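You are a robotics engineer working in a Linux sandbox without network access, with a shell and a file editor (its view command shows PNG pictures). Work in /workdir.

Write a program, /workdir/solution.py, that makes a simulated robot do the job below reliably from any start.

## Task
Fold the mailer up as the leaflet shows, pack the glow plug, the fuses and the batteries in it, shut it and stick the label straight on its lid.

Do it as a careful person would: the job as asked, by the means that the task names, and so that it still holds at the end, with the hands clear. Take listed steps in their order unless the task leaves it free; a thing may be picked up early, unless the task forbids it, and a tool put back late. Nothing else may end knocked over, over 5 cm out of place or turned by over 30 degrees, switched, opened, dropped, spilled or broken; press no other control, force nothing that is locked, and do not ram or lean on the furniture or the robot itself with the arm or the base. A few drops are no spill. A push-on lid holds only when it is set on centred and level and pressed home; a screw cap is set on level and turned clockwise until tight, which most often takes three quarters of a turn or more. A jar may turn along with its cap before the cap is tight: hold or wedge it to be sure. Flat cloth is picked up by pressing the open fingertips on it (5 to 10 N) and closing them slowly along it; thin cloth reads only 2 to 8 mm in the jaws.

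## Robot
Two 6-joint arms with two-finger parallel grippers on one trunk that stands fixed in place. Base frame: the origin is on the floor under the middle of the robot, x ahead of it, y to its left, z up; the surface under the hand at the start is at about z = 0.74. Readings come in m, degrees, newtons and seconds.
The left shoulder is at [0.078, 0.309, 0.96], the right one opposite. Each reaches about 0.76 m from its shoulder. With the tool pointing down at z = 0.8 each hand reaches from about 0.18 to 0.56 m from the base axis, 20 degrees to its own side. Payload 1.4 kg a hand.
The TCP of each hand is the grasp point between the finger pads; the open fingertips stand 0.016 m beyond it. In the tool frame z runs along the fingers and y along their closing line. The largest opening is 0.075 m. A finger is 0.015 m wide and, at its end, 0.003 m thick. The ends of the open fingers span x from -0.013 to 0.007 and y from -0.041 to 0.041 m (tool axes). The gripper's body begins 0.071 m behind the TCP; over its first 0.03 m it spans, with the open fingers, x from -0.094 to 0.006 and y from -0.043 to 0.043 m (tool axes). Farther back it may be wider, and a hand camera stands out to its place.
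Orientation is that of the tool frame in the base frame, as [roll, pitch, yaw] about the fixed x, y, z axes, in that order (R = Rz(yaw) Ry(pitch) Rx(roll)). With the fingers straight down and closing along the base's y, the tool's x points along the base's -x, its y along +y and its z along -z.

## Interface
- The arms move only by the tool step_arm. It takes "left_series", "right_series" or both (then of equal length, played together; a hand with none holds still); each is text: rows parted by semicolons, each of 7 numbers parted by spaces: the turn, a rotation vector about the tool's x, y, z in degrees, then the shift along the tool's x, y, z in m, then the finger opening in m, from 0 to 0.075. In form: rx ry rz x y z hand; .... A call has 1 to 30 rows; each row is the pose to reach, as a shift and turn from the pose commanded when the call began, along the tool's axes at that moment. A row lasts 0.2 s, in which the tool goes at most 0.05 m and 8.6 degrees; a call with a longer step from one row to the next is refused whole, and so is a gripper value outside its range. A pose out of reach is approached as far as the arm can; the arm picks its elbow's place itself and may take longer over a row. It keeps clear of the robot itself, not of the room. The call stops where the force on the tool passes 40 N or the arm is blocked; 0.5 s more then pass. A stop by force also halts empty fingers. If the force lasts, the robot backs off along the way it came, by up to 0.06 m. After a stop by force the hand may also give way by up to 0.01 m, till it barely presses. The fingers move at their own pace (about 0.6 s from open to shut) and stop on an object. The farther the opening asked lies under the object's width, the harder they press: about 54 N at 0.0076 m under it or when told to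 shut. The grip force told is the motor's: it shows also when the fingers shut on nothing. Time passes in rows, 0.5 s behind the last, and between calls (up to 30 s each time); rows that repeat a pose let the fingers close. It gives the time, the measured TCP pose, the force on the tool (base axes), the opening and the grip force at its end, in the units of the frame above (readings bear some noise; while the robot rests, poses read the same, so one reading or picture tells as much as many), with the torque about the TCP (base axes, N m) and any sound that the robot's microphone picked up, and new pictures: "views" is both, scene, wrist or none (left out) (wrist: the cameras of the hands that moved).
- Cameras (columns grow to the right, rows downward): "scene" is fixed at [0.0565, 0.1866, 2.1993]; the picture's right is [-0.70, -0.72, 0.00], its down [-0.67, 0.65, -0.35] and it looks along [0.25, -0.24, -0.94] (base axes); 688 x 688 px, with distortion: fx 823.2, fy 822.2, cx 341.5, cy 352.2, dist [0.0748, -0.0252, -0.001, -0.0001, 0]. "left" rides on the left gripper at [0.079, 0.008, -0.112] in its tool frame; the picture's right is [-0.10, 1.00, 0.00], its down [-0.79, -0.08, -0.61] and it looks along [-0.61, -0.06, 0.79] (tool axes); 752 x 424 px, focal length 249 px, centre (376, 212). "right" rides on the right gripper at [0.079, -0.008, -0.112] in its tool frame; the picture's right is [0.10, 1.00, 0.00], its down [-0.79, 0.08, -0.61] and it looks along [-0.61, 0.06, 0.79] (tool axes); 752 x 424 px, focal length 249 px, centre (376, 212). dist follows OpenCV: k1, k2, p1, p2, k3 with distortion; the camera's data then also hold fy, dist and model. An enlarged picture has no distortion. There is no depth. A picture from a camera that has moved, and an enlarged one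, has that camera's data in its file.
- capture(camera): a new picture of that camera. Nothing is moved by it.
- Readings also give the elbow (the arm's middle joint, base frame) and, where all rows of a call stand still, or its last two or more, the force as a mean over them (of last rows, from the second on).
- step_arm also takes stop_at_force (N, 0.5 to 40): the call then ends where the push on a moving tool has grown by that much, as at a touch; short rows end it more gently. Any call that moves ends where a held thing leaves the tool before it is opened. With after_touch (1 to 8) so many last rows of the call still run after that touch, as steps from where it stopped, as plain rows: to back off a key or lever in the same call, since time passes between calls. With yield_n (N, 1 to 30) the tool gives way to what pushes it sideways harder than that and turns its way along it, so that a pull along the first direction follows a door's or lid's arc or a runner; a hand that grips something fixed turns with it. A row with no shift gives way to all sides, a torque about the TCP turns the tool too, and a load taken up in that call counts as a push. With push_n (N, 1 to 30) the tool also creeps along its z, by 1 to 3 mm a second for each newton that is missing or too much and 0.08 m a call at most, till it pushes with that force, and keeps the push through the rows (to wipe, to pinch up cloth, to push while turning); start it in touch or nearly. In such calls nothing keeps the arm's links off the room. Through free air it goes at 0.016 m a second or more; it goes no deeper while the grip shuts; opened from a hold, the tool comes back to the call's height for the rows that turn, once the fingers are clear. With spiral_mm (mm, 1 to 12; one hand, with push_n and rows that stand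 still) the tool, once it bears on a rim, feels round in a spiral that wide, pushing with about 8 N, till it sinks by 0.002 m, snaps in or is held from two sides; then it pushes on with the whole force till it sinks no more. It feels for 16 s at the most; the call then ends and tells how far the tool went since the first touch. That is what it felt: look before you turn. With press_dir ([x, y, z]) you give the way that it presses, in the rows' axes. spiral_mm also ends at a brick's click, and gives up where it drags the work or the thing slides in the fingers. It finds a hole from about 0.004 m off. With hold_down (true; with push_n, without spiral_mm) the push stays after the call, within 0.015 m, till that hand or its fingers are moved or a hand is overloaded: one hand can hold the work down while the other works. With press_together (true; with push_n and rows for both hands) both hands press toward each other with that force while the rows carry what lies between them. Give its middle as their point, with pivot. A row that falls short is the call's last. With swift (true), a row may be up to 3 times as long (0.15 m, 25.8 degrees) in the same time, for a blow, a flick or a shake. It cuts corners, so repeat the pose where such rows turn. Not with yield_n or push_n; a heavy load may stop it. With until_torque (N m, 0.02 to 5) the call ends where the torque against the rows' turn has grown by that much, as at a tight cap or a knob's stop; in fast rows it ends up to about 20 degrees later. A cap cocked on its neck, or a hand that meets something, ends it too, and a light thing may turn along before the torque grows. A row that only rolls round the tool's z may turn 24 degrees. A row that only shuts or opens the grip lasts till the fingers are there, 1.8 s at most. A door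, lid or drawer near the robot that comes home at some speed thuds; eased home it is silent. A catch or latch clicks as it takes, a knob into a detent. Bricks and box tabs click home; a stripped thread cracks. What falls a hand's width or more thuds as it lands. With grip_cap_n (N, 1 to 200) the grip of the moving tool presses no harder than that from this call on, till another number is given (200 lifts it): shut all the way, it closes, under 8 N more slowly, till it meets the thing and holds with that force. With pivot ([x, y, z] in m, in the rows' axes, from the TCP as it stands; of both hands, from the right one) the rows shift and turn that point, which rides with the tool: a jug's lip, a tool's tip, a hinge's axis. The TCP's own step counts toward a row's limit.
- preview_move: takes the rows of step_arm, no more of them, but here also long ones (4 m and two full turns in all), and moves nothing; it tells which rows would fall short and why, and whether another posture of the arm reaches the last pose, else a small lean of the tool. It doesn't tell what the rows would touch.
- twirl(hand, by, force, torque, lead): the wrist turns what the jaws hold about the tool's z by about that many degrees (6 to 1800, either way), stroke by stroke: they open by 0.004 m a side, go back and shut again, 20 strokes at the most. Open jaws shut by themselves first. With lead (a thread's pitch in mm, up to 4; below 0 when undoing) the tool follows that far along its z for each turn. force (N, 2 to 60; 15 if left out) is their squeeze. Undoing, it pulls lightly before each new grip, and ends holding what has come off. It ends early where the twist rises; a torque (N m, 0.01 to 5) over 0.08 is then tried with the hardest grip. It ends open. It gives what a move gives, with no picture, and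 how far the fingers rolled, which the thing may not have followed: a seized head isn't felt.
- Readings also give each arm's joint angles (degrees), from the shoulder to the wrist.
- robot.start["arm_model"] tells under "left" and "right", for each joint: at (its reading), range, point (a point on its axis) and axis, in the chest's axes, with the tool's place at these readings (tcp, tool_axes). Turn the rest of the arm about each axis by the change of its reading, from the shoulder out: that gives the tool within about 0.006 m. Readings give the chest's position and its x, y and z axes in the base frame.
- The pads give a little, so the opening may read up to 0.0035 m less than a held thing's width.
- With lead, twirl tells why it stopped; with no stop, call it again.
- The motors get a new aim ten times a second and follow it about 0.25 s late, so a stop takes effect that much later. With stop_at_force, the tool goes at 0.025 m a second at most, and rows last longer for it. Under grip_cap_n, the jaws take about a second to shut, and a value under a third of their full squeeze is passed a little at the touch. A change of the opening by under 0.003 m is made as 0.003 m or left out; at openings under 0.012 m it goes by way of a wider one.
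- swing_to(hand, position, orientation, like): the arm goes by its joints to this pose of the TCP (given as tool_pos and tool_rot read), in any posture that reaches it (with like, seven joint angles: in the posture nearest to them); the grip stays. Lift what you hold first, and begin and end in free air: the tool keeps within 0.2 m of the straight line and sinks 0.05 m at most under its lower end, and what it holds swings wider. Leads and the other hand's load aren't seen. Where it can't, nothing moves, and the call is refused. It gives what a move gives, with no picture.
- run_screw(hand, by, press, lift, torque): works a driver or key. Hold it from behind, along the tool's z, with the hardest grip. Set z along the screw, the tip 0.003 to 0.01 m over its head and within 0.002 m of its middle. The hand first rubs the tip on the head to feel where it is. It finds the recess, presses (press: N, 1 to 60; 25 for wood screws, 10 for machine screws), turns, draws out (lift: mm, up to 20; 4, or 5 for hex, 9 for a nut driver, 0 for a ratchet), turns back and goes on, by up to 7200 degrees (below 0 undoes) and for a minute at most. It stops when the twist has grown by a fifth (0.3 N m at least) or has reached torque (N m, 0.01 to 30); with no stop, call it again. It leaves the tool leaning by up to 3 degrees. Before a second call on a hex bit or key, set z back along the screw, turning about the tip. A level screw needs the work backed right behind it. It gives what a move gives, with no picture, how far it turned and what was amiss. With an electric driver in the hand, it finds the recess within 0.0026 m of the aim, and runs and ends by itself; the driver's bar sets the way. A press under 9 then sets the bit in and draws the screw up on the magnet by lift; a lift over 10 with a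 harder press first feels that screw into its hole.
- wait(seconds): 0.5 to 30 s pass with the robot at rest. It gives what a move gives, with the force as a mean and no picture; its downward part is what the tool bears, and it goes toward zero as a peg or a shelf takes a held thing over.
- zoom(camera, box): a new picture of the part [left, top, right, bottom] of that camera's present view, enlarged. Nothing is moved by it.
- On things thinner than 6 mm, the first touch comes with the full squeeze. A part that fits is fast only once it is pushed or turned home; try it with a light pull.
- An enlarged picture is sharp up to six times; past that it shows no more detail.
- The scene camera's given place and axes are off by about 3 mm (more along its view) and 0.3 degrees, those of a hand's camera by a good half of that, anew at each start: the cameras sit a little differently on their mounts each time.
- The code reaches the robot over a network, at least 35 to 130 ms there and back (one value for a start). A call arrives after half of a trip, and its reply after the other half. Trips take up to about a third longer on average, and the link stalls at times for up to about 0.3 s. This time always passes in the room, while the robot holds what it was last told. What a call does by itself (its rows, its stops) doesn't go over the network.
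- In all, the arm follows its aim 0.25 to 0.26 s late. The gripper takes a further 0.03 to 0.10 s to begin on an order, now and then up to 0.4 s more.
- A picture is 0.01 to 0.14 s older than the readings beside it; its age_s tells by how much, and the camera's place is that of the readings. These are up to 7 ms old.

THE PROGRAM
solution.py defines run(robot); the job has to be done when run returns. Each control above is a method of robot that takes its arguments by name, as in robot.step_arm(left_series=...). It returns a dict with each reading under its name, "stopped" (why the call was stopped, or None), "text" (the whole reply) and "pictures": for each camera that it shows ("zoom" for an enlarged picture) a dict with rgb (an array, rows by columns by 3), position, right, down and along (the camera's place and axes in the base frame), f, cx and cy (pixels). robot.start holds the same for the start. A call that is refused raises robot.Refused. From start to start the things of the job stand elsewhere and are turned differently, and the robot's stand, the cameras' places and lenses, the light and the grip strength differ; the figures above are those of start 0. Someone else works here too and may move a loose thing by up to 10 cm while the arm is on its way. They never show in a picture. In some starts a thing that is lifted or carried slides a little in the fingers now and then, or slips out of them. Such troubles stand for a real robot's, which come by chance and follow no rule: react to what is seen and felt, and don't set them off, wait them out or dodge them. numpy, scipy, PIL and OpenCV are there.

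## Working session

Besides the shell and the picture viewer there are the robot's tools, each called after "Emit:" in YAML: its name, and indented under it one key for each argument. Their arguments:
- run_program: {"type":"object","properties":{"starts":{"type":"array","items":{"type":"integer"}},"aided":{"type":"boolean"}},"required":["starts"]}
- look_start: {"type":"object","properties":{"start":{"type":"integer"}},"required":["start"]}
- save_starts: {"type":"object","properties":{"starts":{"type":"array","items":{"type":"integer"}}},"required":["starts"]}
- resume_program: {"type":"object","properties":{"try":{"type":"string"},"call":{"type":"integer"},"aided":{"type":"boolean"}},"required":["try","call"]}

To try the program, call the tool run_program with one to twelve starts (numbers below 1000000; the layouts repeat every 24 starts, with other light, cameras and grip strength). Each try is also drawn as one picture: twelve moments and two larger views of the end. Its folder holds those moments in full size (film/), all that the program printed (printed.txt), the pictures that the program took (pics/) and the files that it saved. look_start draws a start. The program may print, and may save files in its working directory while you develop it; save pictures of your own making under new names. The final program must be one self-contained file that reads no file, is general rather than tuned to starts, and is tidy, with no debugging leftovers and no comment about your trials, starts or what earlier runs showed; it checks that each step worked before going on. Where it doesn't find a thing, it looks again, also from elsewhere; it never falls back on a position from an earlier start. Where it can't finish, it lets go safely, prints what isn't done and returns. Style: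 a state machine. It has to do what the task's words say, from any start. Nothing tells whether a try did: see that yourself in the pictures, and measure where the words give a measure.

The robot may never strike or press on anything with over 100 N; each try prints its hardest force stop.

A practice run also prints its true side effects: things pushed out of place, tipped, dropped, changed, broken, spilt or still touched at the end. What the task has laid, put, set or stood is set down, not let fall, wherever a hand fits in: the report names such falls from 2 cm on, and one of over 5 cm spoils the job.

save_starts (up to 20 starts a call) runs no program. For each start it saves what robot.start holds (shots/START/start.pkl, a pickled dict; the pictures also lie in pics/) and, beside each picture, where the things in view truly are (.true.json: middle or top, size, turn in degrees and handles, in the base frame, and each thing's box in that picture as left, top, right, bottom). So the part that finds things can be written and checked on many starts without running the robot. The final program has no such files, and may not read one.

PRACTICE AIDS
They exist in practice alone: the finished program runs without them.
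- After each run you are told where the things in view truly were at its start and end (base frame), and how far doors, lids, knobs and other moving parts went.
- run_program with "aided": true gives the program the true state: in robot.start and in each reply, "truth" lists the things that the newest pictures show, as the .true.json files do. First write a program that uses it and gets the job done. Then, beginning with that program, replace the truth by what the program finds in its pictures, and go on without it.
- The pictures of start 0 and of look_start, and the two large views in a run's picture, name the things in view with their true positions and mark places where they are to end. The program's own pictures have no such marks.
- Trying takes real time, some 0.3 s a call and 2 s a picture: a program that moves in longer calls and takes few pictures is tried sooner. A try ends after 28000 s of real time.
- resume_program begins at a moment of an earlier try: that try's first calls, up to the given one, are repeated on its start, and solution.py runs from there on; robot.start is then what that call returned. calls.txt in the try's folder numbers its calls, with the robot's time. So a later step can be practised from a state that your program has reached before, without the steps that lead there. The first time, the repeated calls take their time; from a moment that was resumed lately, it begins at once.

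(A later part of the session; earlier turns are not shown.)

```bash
        """How well hands reach these poses with the mailer at M, and keep off the shelf and the feeder."""
        margins = []
        for sign, T in keys:
            arm = self.hand[sign]
            q = arm.posture(M @ T)
            if q is None:
                return -100
            margins.append(3 * np.minimum(q - arm.low, arm.high - q).min())
        X = self.swept(M, keys, angles or self.angles)
        return min(*margins, shelf_distance(X), self.label.distance(X).min())

    def site(self, moves, places, start):
        """The place at which the most of these moves can be made in a row, and their number."""
        def merit(M):
            margins = []
            for move in moves:
                margins.append(self.margin(M, move.keys, move.bend.rest))
                if margins[-1] < AMPLE:
                    break
            good = [margin for margin in margins if margin >= AMPLE]
            distance, angle = gap(start, M)
            return len(good), min(good + [45] if good else margins) - distance / 12 - angle

        (count, _), M = max(((merit(M), M) for M in places), key=lambda entry: entry[0])
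        return M, max(count, 1)

    def plan(self):
        """Chooses the mailer's places for all moves up to the rolled sides."""
        M = self.mailer.M
        self.far = max(625, card_points(self.angles, [M])[..., 0].max() + 5)
        options = []
        for side in (1, -1):
            moves, angles = rehearse(self.angles, lambda angles: wall_move(angles, side))
            places = [flat_pose(405, y, 90 - 90 * side) for y in range(-80, 161, 20)]
            first, count = self.site(moves, places, M)
            options.append(((count, -gap(M, first)[1]), side, moves, places))
        _, self.side, moves, places = max(options, key=lambda option: option[0])
        stages = [(moves, places), (rehearse(angles, lambda angles: ear_move(angles) or side_move(angles))[0],
                                    [flat_pose(x, y, -90) for x in (400, 420) for y in range(40, 201, 20)])]
        for moves, places in stages:
            while moves:
                goal, count = self.site(moves, places, M)
                way = card_points(moves[0].bend.rest, self.course(M, goal, moves[0].bend.rest)).reshape(-1, 3)
                for move in moves[:count]:
                    X = np.vstack([way, self.swept(goal, move.keys, move.bend.rest)])
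                    self.sites[move.name], way = (goal, X[X[:, 2] < 50]), way[:0]
                LOG('site', goal[:2, 3], bearing(goal[:3, 0]), [move.name for move in moves[:count]])
                M, moves = goal, moves[count:]

    def course(self, M, goal, angles):
        """The mailer's poses on its way to a goal. While it is flat, it turns at a place where there is room for that."""
        if max(angles[name] for name in WALLS) > 30:
            return legs(M, goal)
        start, end = M @ MIDDLE, goal @ MIDDLE
        pivots = [start[:3, 3], end[:3, 3]] + [(x, y, 0) for x in (385, 410, 440, 470) for y in range(-40, 161, 25)]
        options = []
        for pivot in pivots:
            poses = [T @ inv(MIDDLE) for T in legs(start, pose(pivot, start[:3, :3]), pose(pivot, end[:3, :3]), end)]
            X = card_points(angles, poses)
            lack = (np.maximum(0, 28 - self.label.distance(X).min(1)) + np.maximum(0, X[..., 0].max(1) - self.far)
                    + np.maximum(0, 160 - X[..., 0].min(1)))
            options.append((len(poses) + lack.sum() / 2 + max(0, pivot[0] - 480) / 20, poses))
        return min(options, key=lambda option: option[0])[1]

    def shift_mailer(self, course):
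        """Takes the mailer along a course, or the first part of it, by the means that its present shape allows."""
        if max(self.angles[name] for name in WALLS) <= 30:
            turns = np.array([wrap(bearing(M[:3, 0]) - bearing(course[0][:3, 0])) for M in course])
            part = turns[-1] / np.ceil(abs(turns[-1]) / 58 + 1e-6)
            course = course[:np.count_nonzero(abs(turns) <= abs(part) + 1)]
            across = turn(-UP * part / 2) @ course[0][1, :3] * 100
            self.slide(course, [(arm, MIDDLE[:3, 3] + arm.side * across + UP * CARD) for arm in self.hand.values()], (33, 43, 53))
        elif self.angles['front'] > 45 and self.angles['lid'] < 45:
            self.carry(course[-1])
        else:
            course = legs(course[0], pose(course[-1][:3, 3], course[0][:3, :3]))
            shut = self.angles['lid'] > 45
            arm, other = (self.right, self.left) if shut or self.side > 0 else (self.left, self.right)
            self.rig.play(self.park(other))
            self.slide(course, [(arm, (0, 0, LID) if shut else (0, -25, CARD))], (25, 35, 45))

    def in_the_way(self, X):
        return [carton for carton in self.cartons if not carton.packed and carton.T is not None and carton.distance(X).min() < 24]

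    def way_out(self, carton, zone, later):
        """What it costs to drag a carton out of a zone, and better out of a later one too; and the fingers' poses for it."""
        card = card_points(self.angles, [self.mailer.M])[0]
        others = np.vstack([other.rim() for other in self.cartons if other is not carton and other.T is not None] + [UP * 1000])
        least = [min(limit, carton.distance(X).min() - 1) for X, limit in ((card, 6), (others, 12))]
        options = []
        for x in range(int(np.clip(carton.T[0, 3], 310, 365)), 580, 22):
            for y in range(170, 525, 22):
                way = legs(carton.T, pose([x, y, carton.height], carton.T[:3, :3]))
                near = [np.array([carton.distance(X, T).min() for T in way]) for X in (card, others)]
                if len(way) > 1 and near[0].min() >= max(least[0], 0.5):
                    lacks = [(38 - carton.distance(X, way[-1]).min()) * weight for X, weight in ((zone, 30), (later, 5), (others, 10))]
                    options.append((22 * len(way) + np.maximum(lacks, 0).sum() + 300 * (near[1].min() < least[1]), way))
        for cost, way in sorted(options, key=lambda option: option[0])[:40]:
            if self.carton_grasp(carton, way[-1]) is not None:
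                poses = self.pushing(self.left, [T[:3, 3] + UP * carton.height for T in way], (20, 32, 44, 54), carton)
                if poses:
                    return cost, poses
        return np.inf, None

    def label_plan(self):
        """The way of holding the label, and the mailer's place, that leave the most room for peeling and laying it."""
        M, options = self.mailer.M, []
        places = [M] + [pose([425, y, 0], M[:3, :3]) for y in (0, -45, -90, -130)]
        for style in [(camera, lean, tilt) for tilt in (45, 33) for camera in (180, 0) for lean in (0, 20, -20, 40)]:
            poses = [self.label.T @ T for T in peeling(style)]
            postures = [self.right.posture(T) for T in poses]
            if any(q is None for q in postures):
                continue
            reach = min(3 * np.minimum(postures - self.right.low, self.right.high - postures).min(),
                        shelf_distance(np.vstack([self.right.body(T) for T in poses])))
            keys = [(1, T) for T in laying(style)[::3] + [shifted(laying(style)[0], UP * 45), BESIDE_LABEL]]
            keys += [(-1, T) for T in (on_label(10, 40), on_label(10, -38), shifted(on_label(10, 40), UP * 60))]
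            for place in places:
                merit = min(reach, self.margin(place, keys), 30) - gap(M, place)[0] / 25 - abs(style[1]) / 10 - (45 - style[2]) / 3
                options.append((merit, style, place))
        if not options:
            raise Trouble('the label is out of reach')
        LOG('label plan', max(options, key=lambda option: option[0])[:2])
        return max(options, key=lambda option: option[0])[1:]
E
cat > src/60_job.py <<'E'


# ---------------------------------------------------------------- the job

class GiveUp(Exception):
    """A step has failed too often."""


class Job(Planner):
    """The state machine. Each state does one thing and names the next state; take_stock goes by what has been seen."""

    def __init__(self, robot):
        super().__init__(robot)
        self.attempts = Counter()
        self.wanted = None          # the course on which the mailer is to be moved
        self.blocking = None        # the cartons to be moved, and the zone that they are to leave
        self.tabs = {}              # by a side's sign: how many of its two tabs have clicked home
        self.inspected = False
        self.style = None           # how the label is held
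        self.label_state = 'on the feeder'

    def run(self):
        state = 'survey'
        try:
            while state != 'done':
                state = self.step(state)
        except GiveUp as reason:
            print('Stopped:', reason)
            self.leave()
        for _, work in self.undone():
            print('Not done:', work)

    def step(self, state):
        try:
            return getattr(self, state)()
        except (Trouble, self.rig.robot.Refused) as trouble:
            LOG('TROUBLE', state, trouble)
            self.attempt('trouble in ' + state, 8, str(trouble))
            return 'recover'

    def attempt(self, name, limit, reason='it does not succeed'):
        """Counts an attempt at something, and tells how many went before."""
        self.attempts[name] += 1
        if self.attempts[name] > limit:
            raise GiveUp('%s: %s' % (name, reason))
        return self.attempts[name] - 1

    def undone(self):
        """The states whose work is not done, in their order, each with its work."""
        angles, shut = self.angles, self.angles['lid'] > 84
        steps = [('raise_walls', 'raising the front and the back wall', wall_move(angles, self.side)),
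                 ('fold_ears', 'folding the ears in', ear_move(angles)),
                 ('seat_tabs', 'pressing the tabs home', any(count < 2 for count in self.tabs.values())),
                 ('roll_sides', 'rolling the side walls in', side_move(angles)),
                 ('pack', 'packing the goods', not all(carton.packed for carton in self.cartons)),
                 ('fold_wings', 'folding the wings of the lid', not shut and wing_move(angles)),
                 ('fold_flap', 'folding the tuck flap', not shut and angles['flap'] < 42),
                 ('shut_lid', 'shutting the lid', not shut),
                 ('peel_label', 'peeling the label off', self.label_state == 'on the feeder'),
                 ('lay_label', 'laying the label on the lid', self.label_state in ('on the feeder', 'in the hand')),
                 ('smooth_label', 'sticking the label down straight', self.label_state != 'stuck')]
        return [(state, work) for state, work, pending in steps if pending]

    def take_stock(self):
        return (self.undone() + [('finish', '')])[0][0]

    # -------- getting ready

    def survey(self):
        pictures = {name: Picture(data, name) for name, data in self.rig.robot.start['pictures'].items()}
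        self.mailer.place(450, 0, 0)
        self.mailer.place(*self.mailer.search(pictures['scene'], (450, 0, 0), 200, 180), 6, 3)
        self.mailer.observe(pictures['scene'])
        self.mailer.observe(pictures['left'], pictures['right'])
        for thing in self.things:
            self.spot(thing, pictures['scene'])
        for arm in self.hand.values():
            self.rig.swing_to(arm, pose([330, 250 * arm.side, 170], attitude(150 * arm.side)))
        self.look()
        return 'lay_plan'

    def lay_plan(self):
        missing = [thing for thing in self.things if thing.T is None]
        if missing:
            self.find(*missing)
            self.rig.play(*map(self.park, self.hand.values()))
        self.plan()
        return 'take_stock'

    def head_for(self, goal, X=None):
        """The state that brings the mailer nearer to a goal, or clears the way there and the points X of cartons."""
        self.wanted = self.course(self.mailer.M, goal, self.angles)
        zone = card_points(self.angles, self.wanted).reshape(-1, 3)
        return self.clear(zone if X is None else np.vstack([zone, X])) or 'move_mailer'

    def clear(self, zone):
        """The state that clears a zone of cartons, or None if there are none in it."""
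        self.blocking = self.in_the_way(zone), zone
        return 'move_carton' if self.blocking[0] else None

    def move_carton(self):
        self.attempt('moving the cartons', 24)
        cartons, zone = self.blocking
        later = np.vstack([zone] + [X for name, (_, X) in self.sites.items() if name not in self.attempts and not self.inspected])
        ways = [(*self.way_out(carton, zone, later), carton) for carton in cartons]
        _, poses, carton = min(ways, key=lambda way: way[0])
        if poses is None:
            raise Trouble('the %s cannot be moved' % carton.name)
        LOG('drag', carton.name, poses[0][:2, 3], poses[-1][:2, 3], [round(way[0]) for way in ways if way[1]])
        if self.right.true_pose()[1, 3] > -150:
            self.rig.play(self.park(self.right))
        self.drag(carton, poses)
        return 'take_stock'

    def move_mailer(self):
        self.attempt('moving the mailer', 20)
        LOG('move', self.wanted[0][:2, 3], bearing(self.wanted[0][:3, 0]), '->', self.wanted[-1][:2, 3], bearing(self.wanted[-1][:3, 0]))
        self.shift_mailer(self.wanted)
        return 'take_stock'

    def make_room(self, move):
        """The state that makes room for a move, or None if it can be made where the mailer lies."""
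        M, goal = self.mailer.M, self.sites[move.name][0]
        distance, angle = gap(M, goal)
        turnable = self.angles['back'] <= 30 or self.angles['front'] > 45
        if distance < 12 and (angle < 5 or not turnable) or (angle < 13 or not turnable) and self.margin(M, move.keys) > ENOUGH:
            return self.clear(self.swept(M, move.keys, self.angles))
        return self.head_for(goal, self.swept(goal, move.keys, self.angles))

    def make_ready_to_close(self):
        """The state that brings the mailer to where it is packed and shut, or None if it is there."""
        distance, angle = gap(self.mailer.M, CLOSING_PLACE)
        return self.head_for(CLOSING_PLACE) if distance > 20 or angle > 7 else None

    # -------- folding

    def make(self, move):
        if state := self.make_room(move):
            return state
        self.attempt(move.name, 5)
        clicks = self.rig.clicks
        if not isinstance(move.bend, Roll):
            self.fold(move)
        elif self.roll(move):
            self.tabs[move.sign] = self.rig.clicks - clicks
        return 'take_stock'

    def raise_walls(self):
        return self.make(wall_move(self.angles, self.side))

    def fold_ears(self):
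        return self.make(ear_move(self.angles))

    def roll_sides(self):
        return self.make(side_move(self.angles))

    def seat_tabs(self):
        sign = min(self.tabs, key=self.tabs.get)
        before, clicks = self.attempt('the tabs on the ' + SIDES[sign], 8), self.rig.clicks
        self.seat(self.hand[sign], sign, (0, -26, 22)[before % 3])
        self.tabs[sign] += self.rig.clicks - clicks + 2 * (before % 3 == 2)
        return 'take_stock'

    # -------- packing

    def pack(self):
        if self.load:
            return 'set_carton_in'
        if state := self.make_ready_to_close():
            return state
        loose = [carton for carton in self.cartons if not carton.packed]
        if not self.inspected or any(carton.T is None for carton in loose):
            self.rig.play(self.park(self.left), self.route(self.right, self.at(shifted(on_wall(1), [60, -10, 90]))))
            self.find(*loose)
            self.inspected = True
        next_ones = loose[:1] if loose[0].in_front else loose
        for carton in next_ones:
            G = self.carton_grasp(carton, carton.T)
            if G is not None:
                self.attempt('picking up the ' + carton.name, 8)
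                self.pick(carton, G)
                return 'pack'
        self.blocking = next_ones, card_points(self.angles, [self.mailer.M])[0]
        return 'move_carton'

    def set_carton_in(self):
        self.set_in()
        return 'check_packing'

    def check_packing(self):
        T = self.inspect()
        alone = not any(carton.packed for carton in self.cartons[1:])
        if T is not None and self.cartons[0].packed and alone and T[1, 3] > -24 and self.attempt('making room inside', 9) < 3:
            self.nudge(T)
            return 'check_packing'
        for carton in self.cartons:
            carton.T = None if carton.packed else carton.T
        return 'take_stock'

    # -------- shutting and labelling

    def fold_wings(self):
        if state := self.make_ready_to_close():
            return state
        move = wing_move(self.angles)
        self.attempt(move.name, 4)
        self.fold(move)
        return 'take_stock'

    def fold_flap(self):
        if state := self.make_ready_to_close():
            return state
        self.attempt('folding the flap', 4)
        self.crease_flap(self.right, self.left, 1)
        return 'take_stock'

    def shut_lid(self):
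        self.attempt('shutting the lid', 4)
        self.tuck(self.right, 1)
        return 'take_stock'

    def peel_label(self):
        self.style, place = self.label_plan()
        if gap(self.mailer.M, place)[0] > 20:
            return self.head_for(place)
        self.attempt('peeling the label', 6)
        self.rig.play(self.park(self.left))
        if self.peel(self.style):
            self.label_state = 'in the hand'
        return 'take_stock'

    def lay_label(self):
        self.attempt('laying the label', 3)
        self.lay(self.style)
        self.label_state = 'on the lid'
        return 'take_stock'

    def smooth_label(self):
        self.attempt('smoothing the label', 2, 'it is not seen to lie straight on the lid')
        self.smooth()
        T = self.label_on_lid()
        if T is not None and abs(wrap(bearing(T[:3, 0]), 180)) < 10:
            self.label_state = 'stuck'
        return 'take_stock'

    def finish(self):
        self.rig.play(*map(self.park, self.hand.values()))
        self.look()
        return 'take_stock' if self.undone() else 'done'

    # -------- when something has gone wrong

    def let_go(self, arm):
        """A hand that carries nothing eases off, opens if it grips the card, and backs away."""
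        path = Path(arm).to(arm.true_pose(), rows=2)
        if arm.width > 1:
            path.grip(min(75, max(arm.opening, arm.width + 14))).dwell(3)
        self.rig.play(path.by(UP * 25 - path.pose[:3, 2] * 35 if path.pose[2, 3] < 150 else -path.pose[:3, 2] * 35))
        self.rig.play(self.up(arm, 110))

    def recover(self):
        """Gets the hands clear and looks at everything afresh."""
        if self.load and self.left.width < 5:
            self.load, self.left.shape = None, HAND_POINTS
        busy = [self.left] * bool(self.load) + [self.right] * (self.label_state == 'in the hand')
        for arm in self.hand.values():
            if arm not in busy:
                self.let_go(arm)
        self.rig.play(*map(self.park, self.hand.values()))
        self.mailer.expect({name: self.angles[name] for name in WALLS + ('lid', 'flap')}, UNSURE)
        self.mailer.disturb(10, 4)
        self.look()
        if not self.sites:
            return 'lay_plan'
        if self.load:
            return 'take_stock'
        if self.inspected and not all(carton.packed for carton in self.cartons):
            self.inspected = False
            return 'check_packing'
        self.find(*[carton for carton in self.cartons if not carton.packed])
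        return 'take_stock'

    def leave(self):
        """Sets down what is held, and takes the hands away."""
        try:
            if self.load:
                self.rig.play(self.route(self.left, shifted(self.load[1], UP * 30)))
                self.unload(self.load[1])
            for arm in self.hand.values():
                self.let_go(arm)
            self.rig.play(*map(self.park, self.hand.values()))
        except (Trouble, self.rig.robot.Refused) as trouble:
            print('The hands are not clear:', trouble)


def run(robot):
    Job(robot).run()
E
python3 - <<'E'
p='/workdir/src/38_moves.py';s=open(p).read()
a=s.index('    def keys(self):');b=s.index('def raised')
s=s[:a].rstrip()+'''
        self.name = 'bending the %s to %d degrees' % (bend.crease, goal)
        poses = [bend.pose(angle) for angle in np.linspace(bend.start, goal, 4)]
        beside = shifted(poses[0], bend.aside(bend.start) * (12 + bend.opening(bend.start) / 2))
        self.keys = [(sign, T) for T in poses + [beside, shifted(beside, UP * 80)]] + [(-sign, held), (-sign, raised(held, 85))]


'''+s[b:]
s=s.replace('''and where the other hand holds the mailer."""
''','''and where the other hand holds the mailer.

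    keys are poses that the hands pass, each with its hand's sign.
    """
''')
a=s.index('def rehearse')
s=s[:a]+'''def rehearse(angles, next_move):
    """All moves that follow from these angles, and the angles in the end."""
    moves = []
    while move := next_move(angles):
        moves.append(move)
        angles = {**angles, **move.bend.outcome(move.goal)}
    return moves, angles
'''
open(p,'w').write(s)
p='/workdir/src/00_geom.py';s=open(p).read()
s=s.replace('import re\n','import re\nfrom collections import Counter\n');open(p,'w').write(s)
E
cat > dev/x9.py <<'E'
_step=Job.step
def step(self,state):
    n=DEV.n;t=time.time();new=_step(self,state)
    if DEV.n>n or getattr(DEV,'dry',0) and state!='take_stock' and time.time()-t>1:
        DEV.states=getattr(DEV,'states',0)+1;M=self.mailer.M
        LOG('--',state,'>',new,'|',fmt(self.angles),'@%.0f,%.0f,%.0f'%(M[0,3],M[1,3],bearing(M[:3,0])),'call',DEV.n)
        if not getattr(DEV,'dry',0):
            if DEV.snap: SNAP(230)
            SAVE('%s%d'%(new,DEV.n))
    return 'done' if new in DEV.stop else new
Job.step=step;DEV.stop=();DEV.snap=False
def experiment(robot):
    w,name=begin(robot,Job)
    if name: Job.survey=lambda self:name.rstrip('0123456789')
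    w.run()
E
python3 - <<'E'
p='/workdir/dev/over.py';s=open(p).read()
s=s.replace("def __init__(s, r): s.r = r; s.start = r.start; s.note(r.start)","def __init__(s, r): s.r = r; s.start = r.start; s.Refused = r.Refused; s.note(r.start)")
s=s.replace("; LOG('== SAVED', name, 'call', DEV.n)","")
s=s.replace("def run(robot):\n","def print(*a): LOG('PRINT', *a)\ndef run(robot):\n").replace("; print(traceback.format_exc()[-120:])","")
open(p,'w').write(s)
p='/workdir/dev/mk.py';s=open(p).read()
s=s.replace("'/workdir/runs/%s_*/state_*_%s.pkl'%(r.zfill(3),n)","'/workdir/runs/%s_*/state_%s*_%s.pkl'%(r.split('@')[0].zfill(3),''.join(r.split('@')[1:]),n)")
s=s[:s.index("            print(os.path")]+"            print(os.path.basename(d),os.path.basename(f))\nelse: s=''.join(l for l in s.splitlines(True) if not l.strip().startswith(('LOG(','REP(')))\n"+s[s.index("open('/workdir/solution.py'"):]
open(p,'w').write(s)
E
cat > dev/dry.py <<'E'
# runs solution.py against a kinematic stand-in (no physics; looks are skipped)
import sys,os,pickle,glob,json,numpy as np
for n in map(int,sys.argv[1:]):
    d='/tmp/dry/start%d'%n;os.makedirs(d,exist_ok=True);os.chdir(d)
    G={};exec(compile(open('/workdir/solution.py').read(),'solution.py','exec'),G);DEV=G['DEV']
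    truth={t['name']:t for f in glob.glob('/workdir/shots/%d/pics/*.true.json'%(n%24)) for t in json.load(open(f))['things']}
    class Robot:
        class Refused(Exception): pass
        def __init__(s):
            s.start=pickle.load(open('/workdir/shots/%d/start.pkl'%(n%24),'rb'));s.now={k:v for k,v in s.start.items() if k.startswith(('left_','right_','t'))and k!='text'};s.now['stopped']=None
        def step_arm(s,**k):
            for h in('left','right'):
                if h+'_series' in k: rows=len(k[h+'_series'].split(';'))
            s.now['t']+=.2*rows+.6;return dict(s.now)
        def capture(s,camera): return dict(s.now,pictures=s.start['pictures'])
        def swing_to(s,**k): s.now['t']+=2;return dict(s.now)
        def zoom(s,**k): return dict(s.now)
        def wait(s,**k): return dict(s.now)
    DEV.pics=False;DEV.log=open('log.txt','w');DEV.dry=True
    def take(self,r):
        for a in self.arms.values():
            a.angles=a.aim-a.offset+G['GEAR_GIVE']*a.torques(a.aim,a.force);a.reading=a.forward(a.angles);a.width=max(a.opening,3);w=DEV.worker
            for c in w.cartons if w else []:
                if a.opening==0 and (c.T is not None and np.linalg.norm(c.T[:3,3]-a.true_pose()[:3,3])<7 or w.load and w.load[0] is c and a is w.left): a.width=c.size[1]
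        return r
    def sw(self,a,T): a.aim=a.posture(T)+a.offset;a.command=T;take(self,None)
    def spot(self,th,p):
        if th.T is None: t=truth[th.name];th.T=G['pose'](np.array(t['centre'])*1000-G['UP']*740,G['turn'](G['UP']*t['yaw']))
        return True
    def inspect(self):
        self.approach(0,(self.left,G['OVERVIEW']))
        for c in self.cartons: c.packed=c.T is None
        return G['pose']([0,-30 if self.attempts['making room inside'] else -5,0])
    G['Packer'].spot=spot;G['Packer'].inspect=inspect;G['Packer'].label_on_lid=lambda s:np.eye(4);G['Label'].sight=lambda *a:None
    G['Rig'].swing_to=sw;G['Rig'].take=take;G['Worker'].look=lambda *a,**k:None;G['REP']=lambda *a:None;G['Picture'].__init__,pi=(lambda s,d,c:pi(s,d,c) if DEV.n==0 else None),G['Picture'].__init__
    G['Tracker'].camera,tc=(lambda s,p,x=None:tc(s,p,x) if DEV.n==0 else np.eye(4)),G['Tracker'].camera
    G['run'](Robot())
E
python3 dev/mk.py x9.py; time python3 dev/dry.py 20; cut -c1-200 /tmp/dry/start20/log.txt | grep -v -e touch -e see
```

```text
Traceback (most recent call last):
  File "solution.py", line 2405, in run
    try: experiment(robot)
         ~~~~~~~~~~^^^^^^^
  File "solution.py", line 2421, in experiment
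    w.run()
    ~~~~~^^
  File "solution.py", line 1985, in run
    state = self.step(state)
  File "solution.py", line 2409, in step
    n=DEV.n;t=time.time();new=_step(self,state)
                              ~~~~~^^^^^^^^^^^^
  File "solution.py", line 1994, in step
    return getattr(self, state)()
           ~~~~~~~~~~~~~~~~~~~~^^
  File "solution.py", line 2032, in survey
    self.mailer.observe(pictures['scene'])
    ~~~~~~~~~~~~~~~~~~~^^^^^^^^^^^^^^^^^^^
  File "solution.py", line 2339, in observe
    LOG('  see%d' % DEV.k, ''.join(p.camera[0] for p in pictures), 'ok' if ok else 'FAIL', '%d/%d' % (f.matched, f.missed), 'd%.0f,%.0f,%.0f' % tuple(d), *([f.x[:f.n], time.time() - t0] if DEV.more else []),
    ~~~^^^^^^^^^^^^^^^^^^^^^^^^^^^^^^^^^^^^^^^^^^^^^^^^^^^^^^^^^^^^^^^^^^^^^^^^^^^^^^^^^^^^^^^^^^^^^^^^^^^^^^^^^^^^^^^^^^^^^^^^^^^^^^^^^^^^^^^^^^^^^^^^^^^^^^^^^^^^^^^^^^^^^^^^^^^^^^^^^^^^^^^^^^^^^^^^^^^^^^^^
  File "solution.py", line 2266, in LOG
    print('%5.1f' % DEV.t, *[('%.1f' % x if isinstance(x, (float, np.floating)) else x) for x in a], file=DEV.log, flush=True)
    ~~~~~^^^^^^^^^^^^^^^^^^^^^^^^^^^^^^^^^^^^^^^^^^^^^^^^^^^^^^^^^^^^^^^^^^^^^^^^^^^^^^^^^^^^^^^^^^^^^^^^^^^^^^^^^^^^^^^^^^^^^
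TypeError: print() got an unexpected keyword argument 'file'

During handling of the above exception, another exception occurred:

Traceback (most recent call last):
  File "/workdir/dev/dry.py", line 37, in <module>
    G['run'](Robot())
    ~~~~~~~~^^^^^^^^^
  File "solution.py", line 2406, in run
    except Exception: LOG('TRACE', [(f.name, f.lineno) for f in traceback.extract_tb(__import__('sys').exc_info()[2])], traceback.format_exc().strip().split('\n')[-1])
                      ~~~^^^^^^^^^^^^^^^^^^^^^^^^^^^^^^^^^^^^^^^^^^^^^^^^^^^^^^^^^^^^^^^^^^^^^^^^^^^^^^^^^^^^^^^^^^^^^^^^^^^^^^^^^^^^^^^^^^^^^^^^^^^^^^^^^^^^^^^^^^^^^^
  File "solution.py", line 2266, in LOG
    print('%5.1f' % DEV.t, *[('%.1f' % x if isinstance(x, (float, np.floating)) else x) for x in a], file=DEV.log, flush=True)
    ~~~~~^^^^^^^^^^^^^^^^^^^^^^^^^^^^^^^^^^^^^^^^^^^^^^^^^^^^^^^^^^^^^^^^^^^^^^^^^^^^^^^^^^^^^^^^^^^^^^^^^^^^^^^^^^^^^^^^^^^^^
TypeError: print() got an unexpected keyword argument 'file'

real	0m1.119s
user	0m1.060s
sys	0m0.185s
```

```bash
cd /workdir && cat dev/over.py && cat dev/x9.py && cat dev/dry.py && wc -l src/*
```

```text
# ======== DEV OVERLAY
import os, io, time, pickle, base64, zlib, traceback
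np.set_printoptions(precision=1, suppress=True, linewidth=200)
DEV = type('D', (), {})()
DEV.log = None; DEV.n = 0; DEV.t = 0; DEV.truth = {}; DEV.live = {}; DEV.k = 0; DEV.worker = None; DEV.trace = 0; DEV.pics = True; DEV.more = 0; DEV.keys = set(); DEV.keyed = 0
def LOG(*a):
    if DEV.log is None: DEV.log = open('log.txt', 'w')
    print('%5.1f' % DEV.t, *[('%.1f' % x if isinstance(x, (float, np.floating)) else x) for x in a], file=DEV.log, flush=True)
def start_number():
    import re
    return int(re.findall(r'start(\d+)', os.getcwd())[-1])
def variant(): return start_number() // 24
def short(n): return ''.join(w[0].upper() if w in ('left', 'right') else w[:2] for w in n.split()).replace('frea', 'F').replace('baea', 'B')
TN = {'front': 'front wall', 'back': 'back wall', 'lid': 'lid', 'flap': 'tuck flap'}
for _s in ('left ', 'right '):
    TN.update({_s + 'front ear': _s + 'front ear', _s + 'back ear': _s + 'back ear', _s + 'outer': _s + 'outer wall', _s + 'top': _s + 'wall top', _s + 'inner': _s + 'inner wall', _s + 'wing': _s + 'lid wing'})
def true_angles(): return {n: DEV.live['mailer ' + TN[n]]['now'] for n in PANELS[1:] if 'mailer ' + TN[n] in DEV.live}
def fmt(a, lim=1.9): return ' '.join('%s=%.0f' % (short(n), v) for n, v in a.items() if abs(v) > lim)
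def true_place():
    m = DEV.live.get('mailer')
    return '' if m is None else '@%.0f,%.0f,%.0f t%.0f' % (m['centre'][0] * 1000, m['centre'][1] * 1000, m['yaw'], m['tilt'])
class Proxy:
    def __init__(s, r): s.r = r; s.start = r.start; s.Refused = r.Refused; s.note(r.start)
    def note(s, x):
        DEV.t = x.get('t', DEV.t)
        if x.get('truth') is not None:
            DEV.live = {t['name']: t for t in x['truth']}; DEV.truth.update(DEV.live)
    def __getattr__(s, n):
        def f(**k):
            x = getattr(s.r, n)(**k); DEV.n += 1; s.note(x)
            if x.get('stopped'): LOG('STOPPED', x['stopped'])
            new = set(x) - DEV.keys; DEV.keys |= new
            DEV.keyed = 1
            for line in x.get('text', '').split('\n'):
                if any(w in line.lower() for w in ('sound', 'heard', 'click', 'thud', 'microph')): LOG('TEXT', line[:200])
            return x
        return f
def hull(opening):
    P = [finger_points(opening)[::7]]; w = 46 + opening * .32
    P.append([(x, y, z) for x in np.linspace(-95, 5, 9) for y in np.linspace(-w, w, 8) for z in (-87, -106)])
    P.append([(-45 + 30 * cos(a), 30 * sin(a), z) for a in range(0, 360, 30) for z in range(-110, -240, -15)])
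    P.append([(x, y, z) for x in range(0, 101, 14) for y in (-22, 0, 22) for z in (-124, -150)])
    return np.vstack(P)
def card_gap(X, angles):
    best = (999, '')
    for n, F in panel_frames(angles).items():
        Y = apply(inv(F), X); d = np.hypot(np.maximum(outside(OUTLINE[n], Y), 0), Y[:, 2]).min() - HALF
        best = min(best, (d, n))
    return best
def REP(tag, *arms):
    w = DEV.worker; o = []
    for a in arms:
        o += [a.name[0], w.where(a)[:3, 3], 'aim', (inv(w.mailer.M) @ a.forward(a.aim))[:3, 3], 'F', w.mailer.M[:3, :3].T @ a.felt] + (['w', a.width] if a.width > 1 else [])
    LOG(tag, *o, '|', fmt(true_angles()), true_place())
def TRUE(arm):
    w = DEV.worker; k = w.mailer; p = w.rig.picture(arm.name); A = {**k.angles, **true_angles()}
    C = inv(k.M) @ k.camera(p); mount = inv(arm.forward(arm.angles)) @ p.pose @ pose(k.x[k.MOUNTS[arm.name]])
    g = EdgeFit([View(p, C)], np.diag([8, 8, 8, 3, 3, 3]) ** 2, A, {}, np.zeros(6), [30, 20, 12, 8, 5, 3, 3])
    LOG('      true', (g.views[0].nudged(g.x) @ inv(mount))[:3, 3], g.x[3:6], g.matched, g.missed, fmt(true_angles()))
def TC(*names):
    m = DEV.live.get('mailer') or DEV.truth['mailer']; M = flat_pose(m['centre'][0] * 1000, m['centre'][1] * 1000, m['yaw'])
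    for n in names:
        t = DEV.live.get(n); c = None if t is None else np.array(t['centre']) * 1000 - UP * 740
        LOG('  truly', n, *([] if t is None else [c, 'in mailer', apply(inv(M), c), wrap(t['yaw'] - m['yaw']), 'tilt', t['tilt']]))
def SNAP(r=170, p=None):
    w = DEV.worker
    if not DEV.pics: return
    pic = DEV.scene; p = w.mailer.M[:3, 3] + UP * 40 if p is None else p
    u = pic.pixels(p, pic.pose); r = r * pic.focal[0] / np.linalg.norm(p - pic.pose[:3, 3])
    w.rig.robot.zoom(camera='scene', box=[int(max(0, u[0] - r)), int(max(0, u[1] - r)), int(min(688, u[0] + r)), int(min(688, u[1] + r))])
_observe = Tracker.observe
def observe(self, *pictures):
    if not getattr(DEV, 'dry', 0):
        os.makedirs('obs', exist_ok=True); b = io.BytesIO()
        Pk(b).dump((self, [({k: getattr(p, k) for k in ('camera', 'focal', 'centre', 'distortion', 'pose')}, cv2.imencode('.png', p.rgb)[1]) for p in pictures], DEV.live))
        open('obs/%03d.pkl' % (DEV.k + 1), 'wb').write(b.getvalue())
    before = self.x[24:].copy(); A = dict(self.angles); t0 = time.time(); ok = _observe(self, *pictures); f = self.last_fit; DEV.k += 1
    for p in pictures:
        if p.camera == 'scene': DEV.scene = Picture.__new__(Picture); DEV.scene.__dict__ = {k: getattr(p, k) for k in ('pose', 'focal', 'centre', 'distortion')}
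    T = true_angles(); d = self.x[24:] - before
    LOG('  see%d' % DEV.k, ''.join(p.camera[0] for p in pictures), 'ok' if ok else 'FAIL', '%d/%d' % (f.matched, f.missed), 'd%.0f,%.0f,%.0f' % tuple(d), *([f.x[:f.n], time.time() - t0] if DEV.more else []),
        *['%s=%.0f(%s)' % (short(n), f.angles[n], '%.0f' % T[n] if n in T else '') for n in A if abs(f.angles[n] - A[n]) > 2 or abs(f.angles[n] - T.get(n, f.angles[n])) > 3])
    os.makedirs('fit', exist_ok=True); cv2.imwrite('fit/%03d.jpg' % DEV.k, drawfit(pictures, f))
    return ok
def drawfit(pictures, f):
    I = [p.rgb[..., ::-1].copy() for p in pictures]
    for u, g, s, h, n in zip(*f.marks): cv2.circle(I[n], tuple(np.round(u).astype(int).tolist()), 1, ((0, 255, 0) if s else (255, 200, 0)) if g else ((128, 128, 128) if h else (0, 0, 255) if s else (255, 0, 255)), -1)
    return np.hstack([cv2.resize(i, (i.shape[1] * I[0].shape[0] // i.shape[0], I[0].shape[0])) for i in I])
Tracker.observe = observe
_play = Rig.play
def play(self, *paths, **options):
    from scipy.spatial import cKDTree
    w = DEV.worker; n = max(len(p.rows) for p in paths); worst = [(999, 0), (999, 0, ''), (999, 0)]
    for p in paths: p.dwell(n - len(p.rows))
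    for i in range(n):
        H = {a.name: apply(a.forward(a.aim), hull(a.opening)) for a in self.arms.values()}
        for p in paths:
            H[p.arm.name] = X = p.arm.body(p.arm.forward(p.rows[i][0]), hull(p.rows[i][2]))
            body = X[np.r_[hull(p.rows[i][2])[:, 2] < -45, [True] * len(WRIST_POINTS)]]; d, name = card_gap(apply(inv(w.mailer.M), body), w.mailer.angles)
            worst[1] = min(worst[1], (d, i, p.arm.name[0] + ':' + name), (body[:, 2].min(), i, 'table'))
            low = X[X[:, 2] < 190]
            if len(low): worst[2] = min(worst[2], (low[:, 0].min(), i))
        H = {a.name: a.body(a.command, hull(a.opening)) for a in self.arms.values()}
        for p in paths:
            q, f = p.rows[i][:2]; H[p.arm.name] = p.arm.body(p.arm.forward(q - p.arm.offset + (SERVO_GIVE + GEAR_GIVE) * p.arm.torques(q, f)), hull(p.rows[i][2]))
        worst[0] = min(worst[0], (cKDTree(H['left']).query(H['right'])[0].min(), i))
    if worst[0][0] < 30: LOG('   !hands %.0f row %d/%d' % (*worst[0], n))
    if worst[1][0] < 4: LOG('   !card %.0f row %d %s' % worst[1], n)
    if worst[2][0] < 175: LOG('   !shelf %.0f row %d' % worst[2])
    if not DEV.trace: return _play(self, *paths, **options)
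    first, step = DEV.trace; DEV.trace = 0; first = first % n
    cuts = sorted({0, n, *range(first, n, step)})
    for a, b in zip(cuts, cuts[1:]):
        part = []
        for p in paths:
            q = Path(p.arm); q.rows = p.rows[a:b]; part.append(q)
        _play(self, *part, **options); REP('    r%d' % b, *[p.arm for p in paths])
        if getattr(DEV, 'cam', 0): TRUE(self.arms[DEV.cam])
Rig.play = play
class Pk(pickle.Pickler):
    def persistent_id(s, o):
        if isinstance(o, type) and globals().get(o.__name__) is o and o.__name__ != 'Rotation': return ('c', o.__name__)
        if isinstance(o, Proxy): return ('robot',)
        if type(o).__name__ == 'EdgeFit': return ('none',)
class Un(pickle.Unpickler):
    def persistent_load(s, p): return globals()[p[1]] if p[0] == 'c' else DEV.robot if p[0] == 'robot' else None
def SAVE(name):
    b = io.BytesIO(); Pk(b).dump((name, DEV.worker, DEV.n, DEV.k, DEV.scene.__dict__, DEV.truth))
    open('state_%d_%d_%s.pkl' % (start_number(), round(DEV.t * 10), name), 'wb').write(b.getvalue())
STATES = {}
def begin(robot, make):
    """returns (worker, name of the saved state or None)"""
    DEV.robot = Proxy(robot)
    if DEV.t > 0.5:
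        key = min((k for k in STATES if k[0] == start_number()), key=lambda k: abs(k[1] - DEV.t * 10))
        name, DEV.worker, DEV.n, DEV.k, sc, tr = Un(io.BytesIO(zlib.decompress(base64.b64decode(STATES[key])))).load()
        DEV.scene = Picture.__new__(Picture); DEV.scene.__dict__ = sc; DEV.truth = {**tr, **DEV.truth}; LOG('resumed', key, name)
        for k, v in make(DEV.robot).__dict__.items() if 'arm_model' in robot.start else (): DEV.worker.__dict__.setdefault(k, v)
        DEV.worker.rig.__dict__.setdefault('clicks', 0); w = DEV.worker
        if not hasattr(w, 'things'): w.cartons, w.label = goods(), Label(); w.things = w.cartons + [w.label]
        for a in w.rig.arms.values(): a.__dict__.setdefault('shape', HAND_POINTS)
        return DEV.worker, name
    DEV.worker = make(DEV.robot)
    return DEV.worker, None
def print(*a): LOG('PRINT', *a)
def run(robot):
    try: experiment(robot)
    except Exception: LOG('TRACE', [(f.name, f.lineno) for f in traceback.extract_tb(__import__('sys').exc_info()[2])], traceback.format_exc().strip().split('\n')[-1])
_step=Job.step
def step(self,state):
    n=DEV.n;t=time.time();new=_step(self,state)
    if DEV.n>n or getattr(DEV,'dry',0) and state!='take_stock' and time.time()-t>1:
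        DEV.states=getattr(DEV,'states',0)+1;M=self.mailer.M
        LOG('--',state,'>',new,'|',fmt(self.angles),'@%.0f,%.0f,%.0f'%(M[0,3],M[1,3],bearing(M[:3,0])),'call',DEV.n)
        if not getattr(DEV,'dry',0):
            if DEV.snap: SNAP(230)
            SAVE('%s%d'%(new,DEV.n))
    return 'done' if new in DEV.stop else new
Job.step=step;DEV.stop=();DEV.snap=False
def experiment(robot):
    w,name=begin(robot,Job)
    if name: Job.survey=lambda self:name.rstrip('0123456789')
    w.run()
# runs solution.py against a kinematic stand-in (no physics; looks are skipped)
import sys,os,pickle,glob,json,numpy as np
for n in map(int,sys.argv[1:]):
    d='/tmp/dry/start%d'%n;os.makedirs(d,exist_ok=True);os.chdir(d)
    G={};exec(compile(open('/workdir/solution.py').read(),'solution.py','exec'),G);DEV=G['DEV']
    truth={t['name']:t for f in glob.glob('/workdir/shots/%d/pics/*.true.json'%(n%24)) for t in json.load(open(f))['things']}
    class Robot:
        class Refused(Exception): pass
        def __init__(s):
            s.start=pickle.load(open('/workdir/shots/%d/start.pkl'%(n%24),'rb'));s.now={k:v for k,v in s.start.items() if k.startswith(('left_','right_','t'))and k!='text'};s.now['stopped']=None
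        def step_arm(s,**k):
            for h in('left','right'):
                if h+'_series' in k: rows=len(k[h+'_series'].split(';'))
            s.now['t']+=.2*rows+.6;return dict(s.now)
        def capture(s,camera): return dict(s.now,pictures=s.start['pictures'])
        def swing_to(s,**k): s.now['t']+=2;return dict(s.now)
        def zoom(s,**k): return dict(s.now)
        def wait(s,**k): return dict(s.now)
    DEV.pics=False;DEV.log=open('log.txt','w');DEV.dry=True
    def take(self,r):
        for a in self.arms.values():
            a.angles=a.aim-a.offset+G['GEAR_GIVE']*a.torques(a.aim,a.force);a.reading=a.forward(a.angles);a.width=max(a.opening,3);w=DEV.worker
            for c in w.cartons if w else []:
                if a.opening==0 and (c.T is not None and np.linalg.norm(c.T[:3,3]-a.true_pose()[:3,3])<7 or w.load and w.load[0] is c and a is w.left): a.width=c.size[1]
        return r
    def sw(self,a,T): a.aim=a.posture(T)+a.offset;a.command=T;take(self,None)
    def spot(self,th,p):
        if th.T is None: t=truth[th.name];th.T=G['pose'](np.array(t['centre'])*1000-G['UP']*740,G['turn'](G['UP']*t['yaw']))
        return True
    def inspect(self):
        self.approach(0,(self.left,G['OVERVIEW']))
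        for c in self.cartons: c.packed=c.T is None
        return G['pose']([0,-30 if self.attempts['making room inside'] else -5,0])
    G['Packer'].spot=spot;G['Packer'].inspect=inspect;G['Packer'].label_on_lid=lambda s:np.eye(4);G['Label'].sight=lambda *a:None
    G['Rig'].swing_to=sw;G['Rig'].take=take;G['Worker'].look=lambda *a,**k:None;G['REP']=lambda *a:None;G['Picture'].__init__,pi=(lambda s,d,c:pi(s,d,c) if DEV.n==0 else None),G['Picture'].__init__
    G['Tracker'].camera,tc=(lambda s,p,x=None:tc(s,p,x) if DEV.n==0 else np.eye(4)),G['Tracker'].camera
    G['run'](Robot())
   121 src/00_geom.py
   264 src/10_arm.py
    99 src/20_model.py
   275 src/30_vision.py
   131 src/35_things.py
   299 src/38_moves.py
   392 src/40_skills.py
   217 src/45_goods.py
   161 src/50_plan.py
   297 src/60_job.py
  2256 total
```

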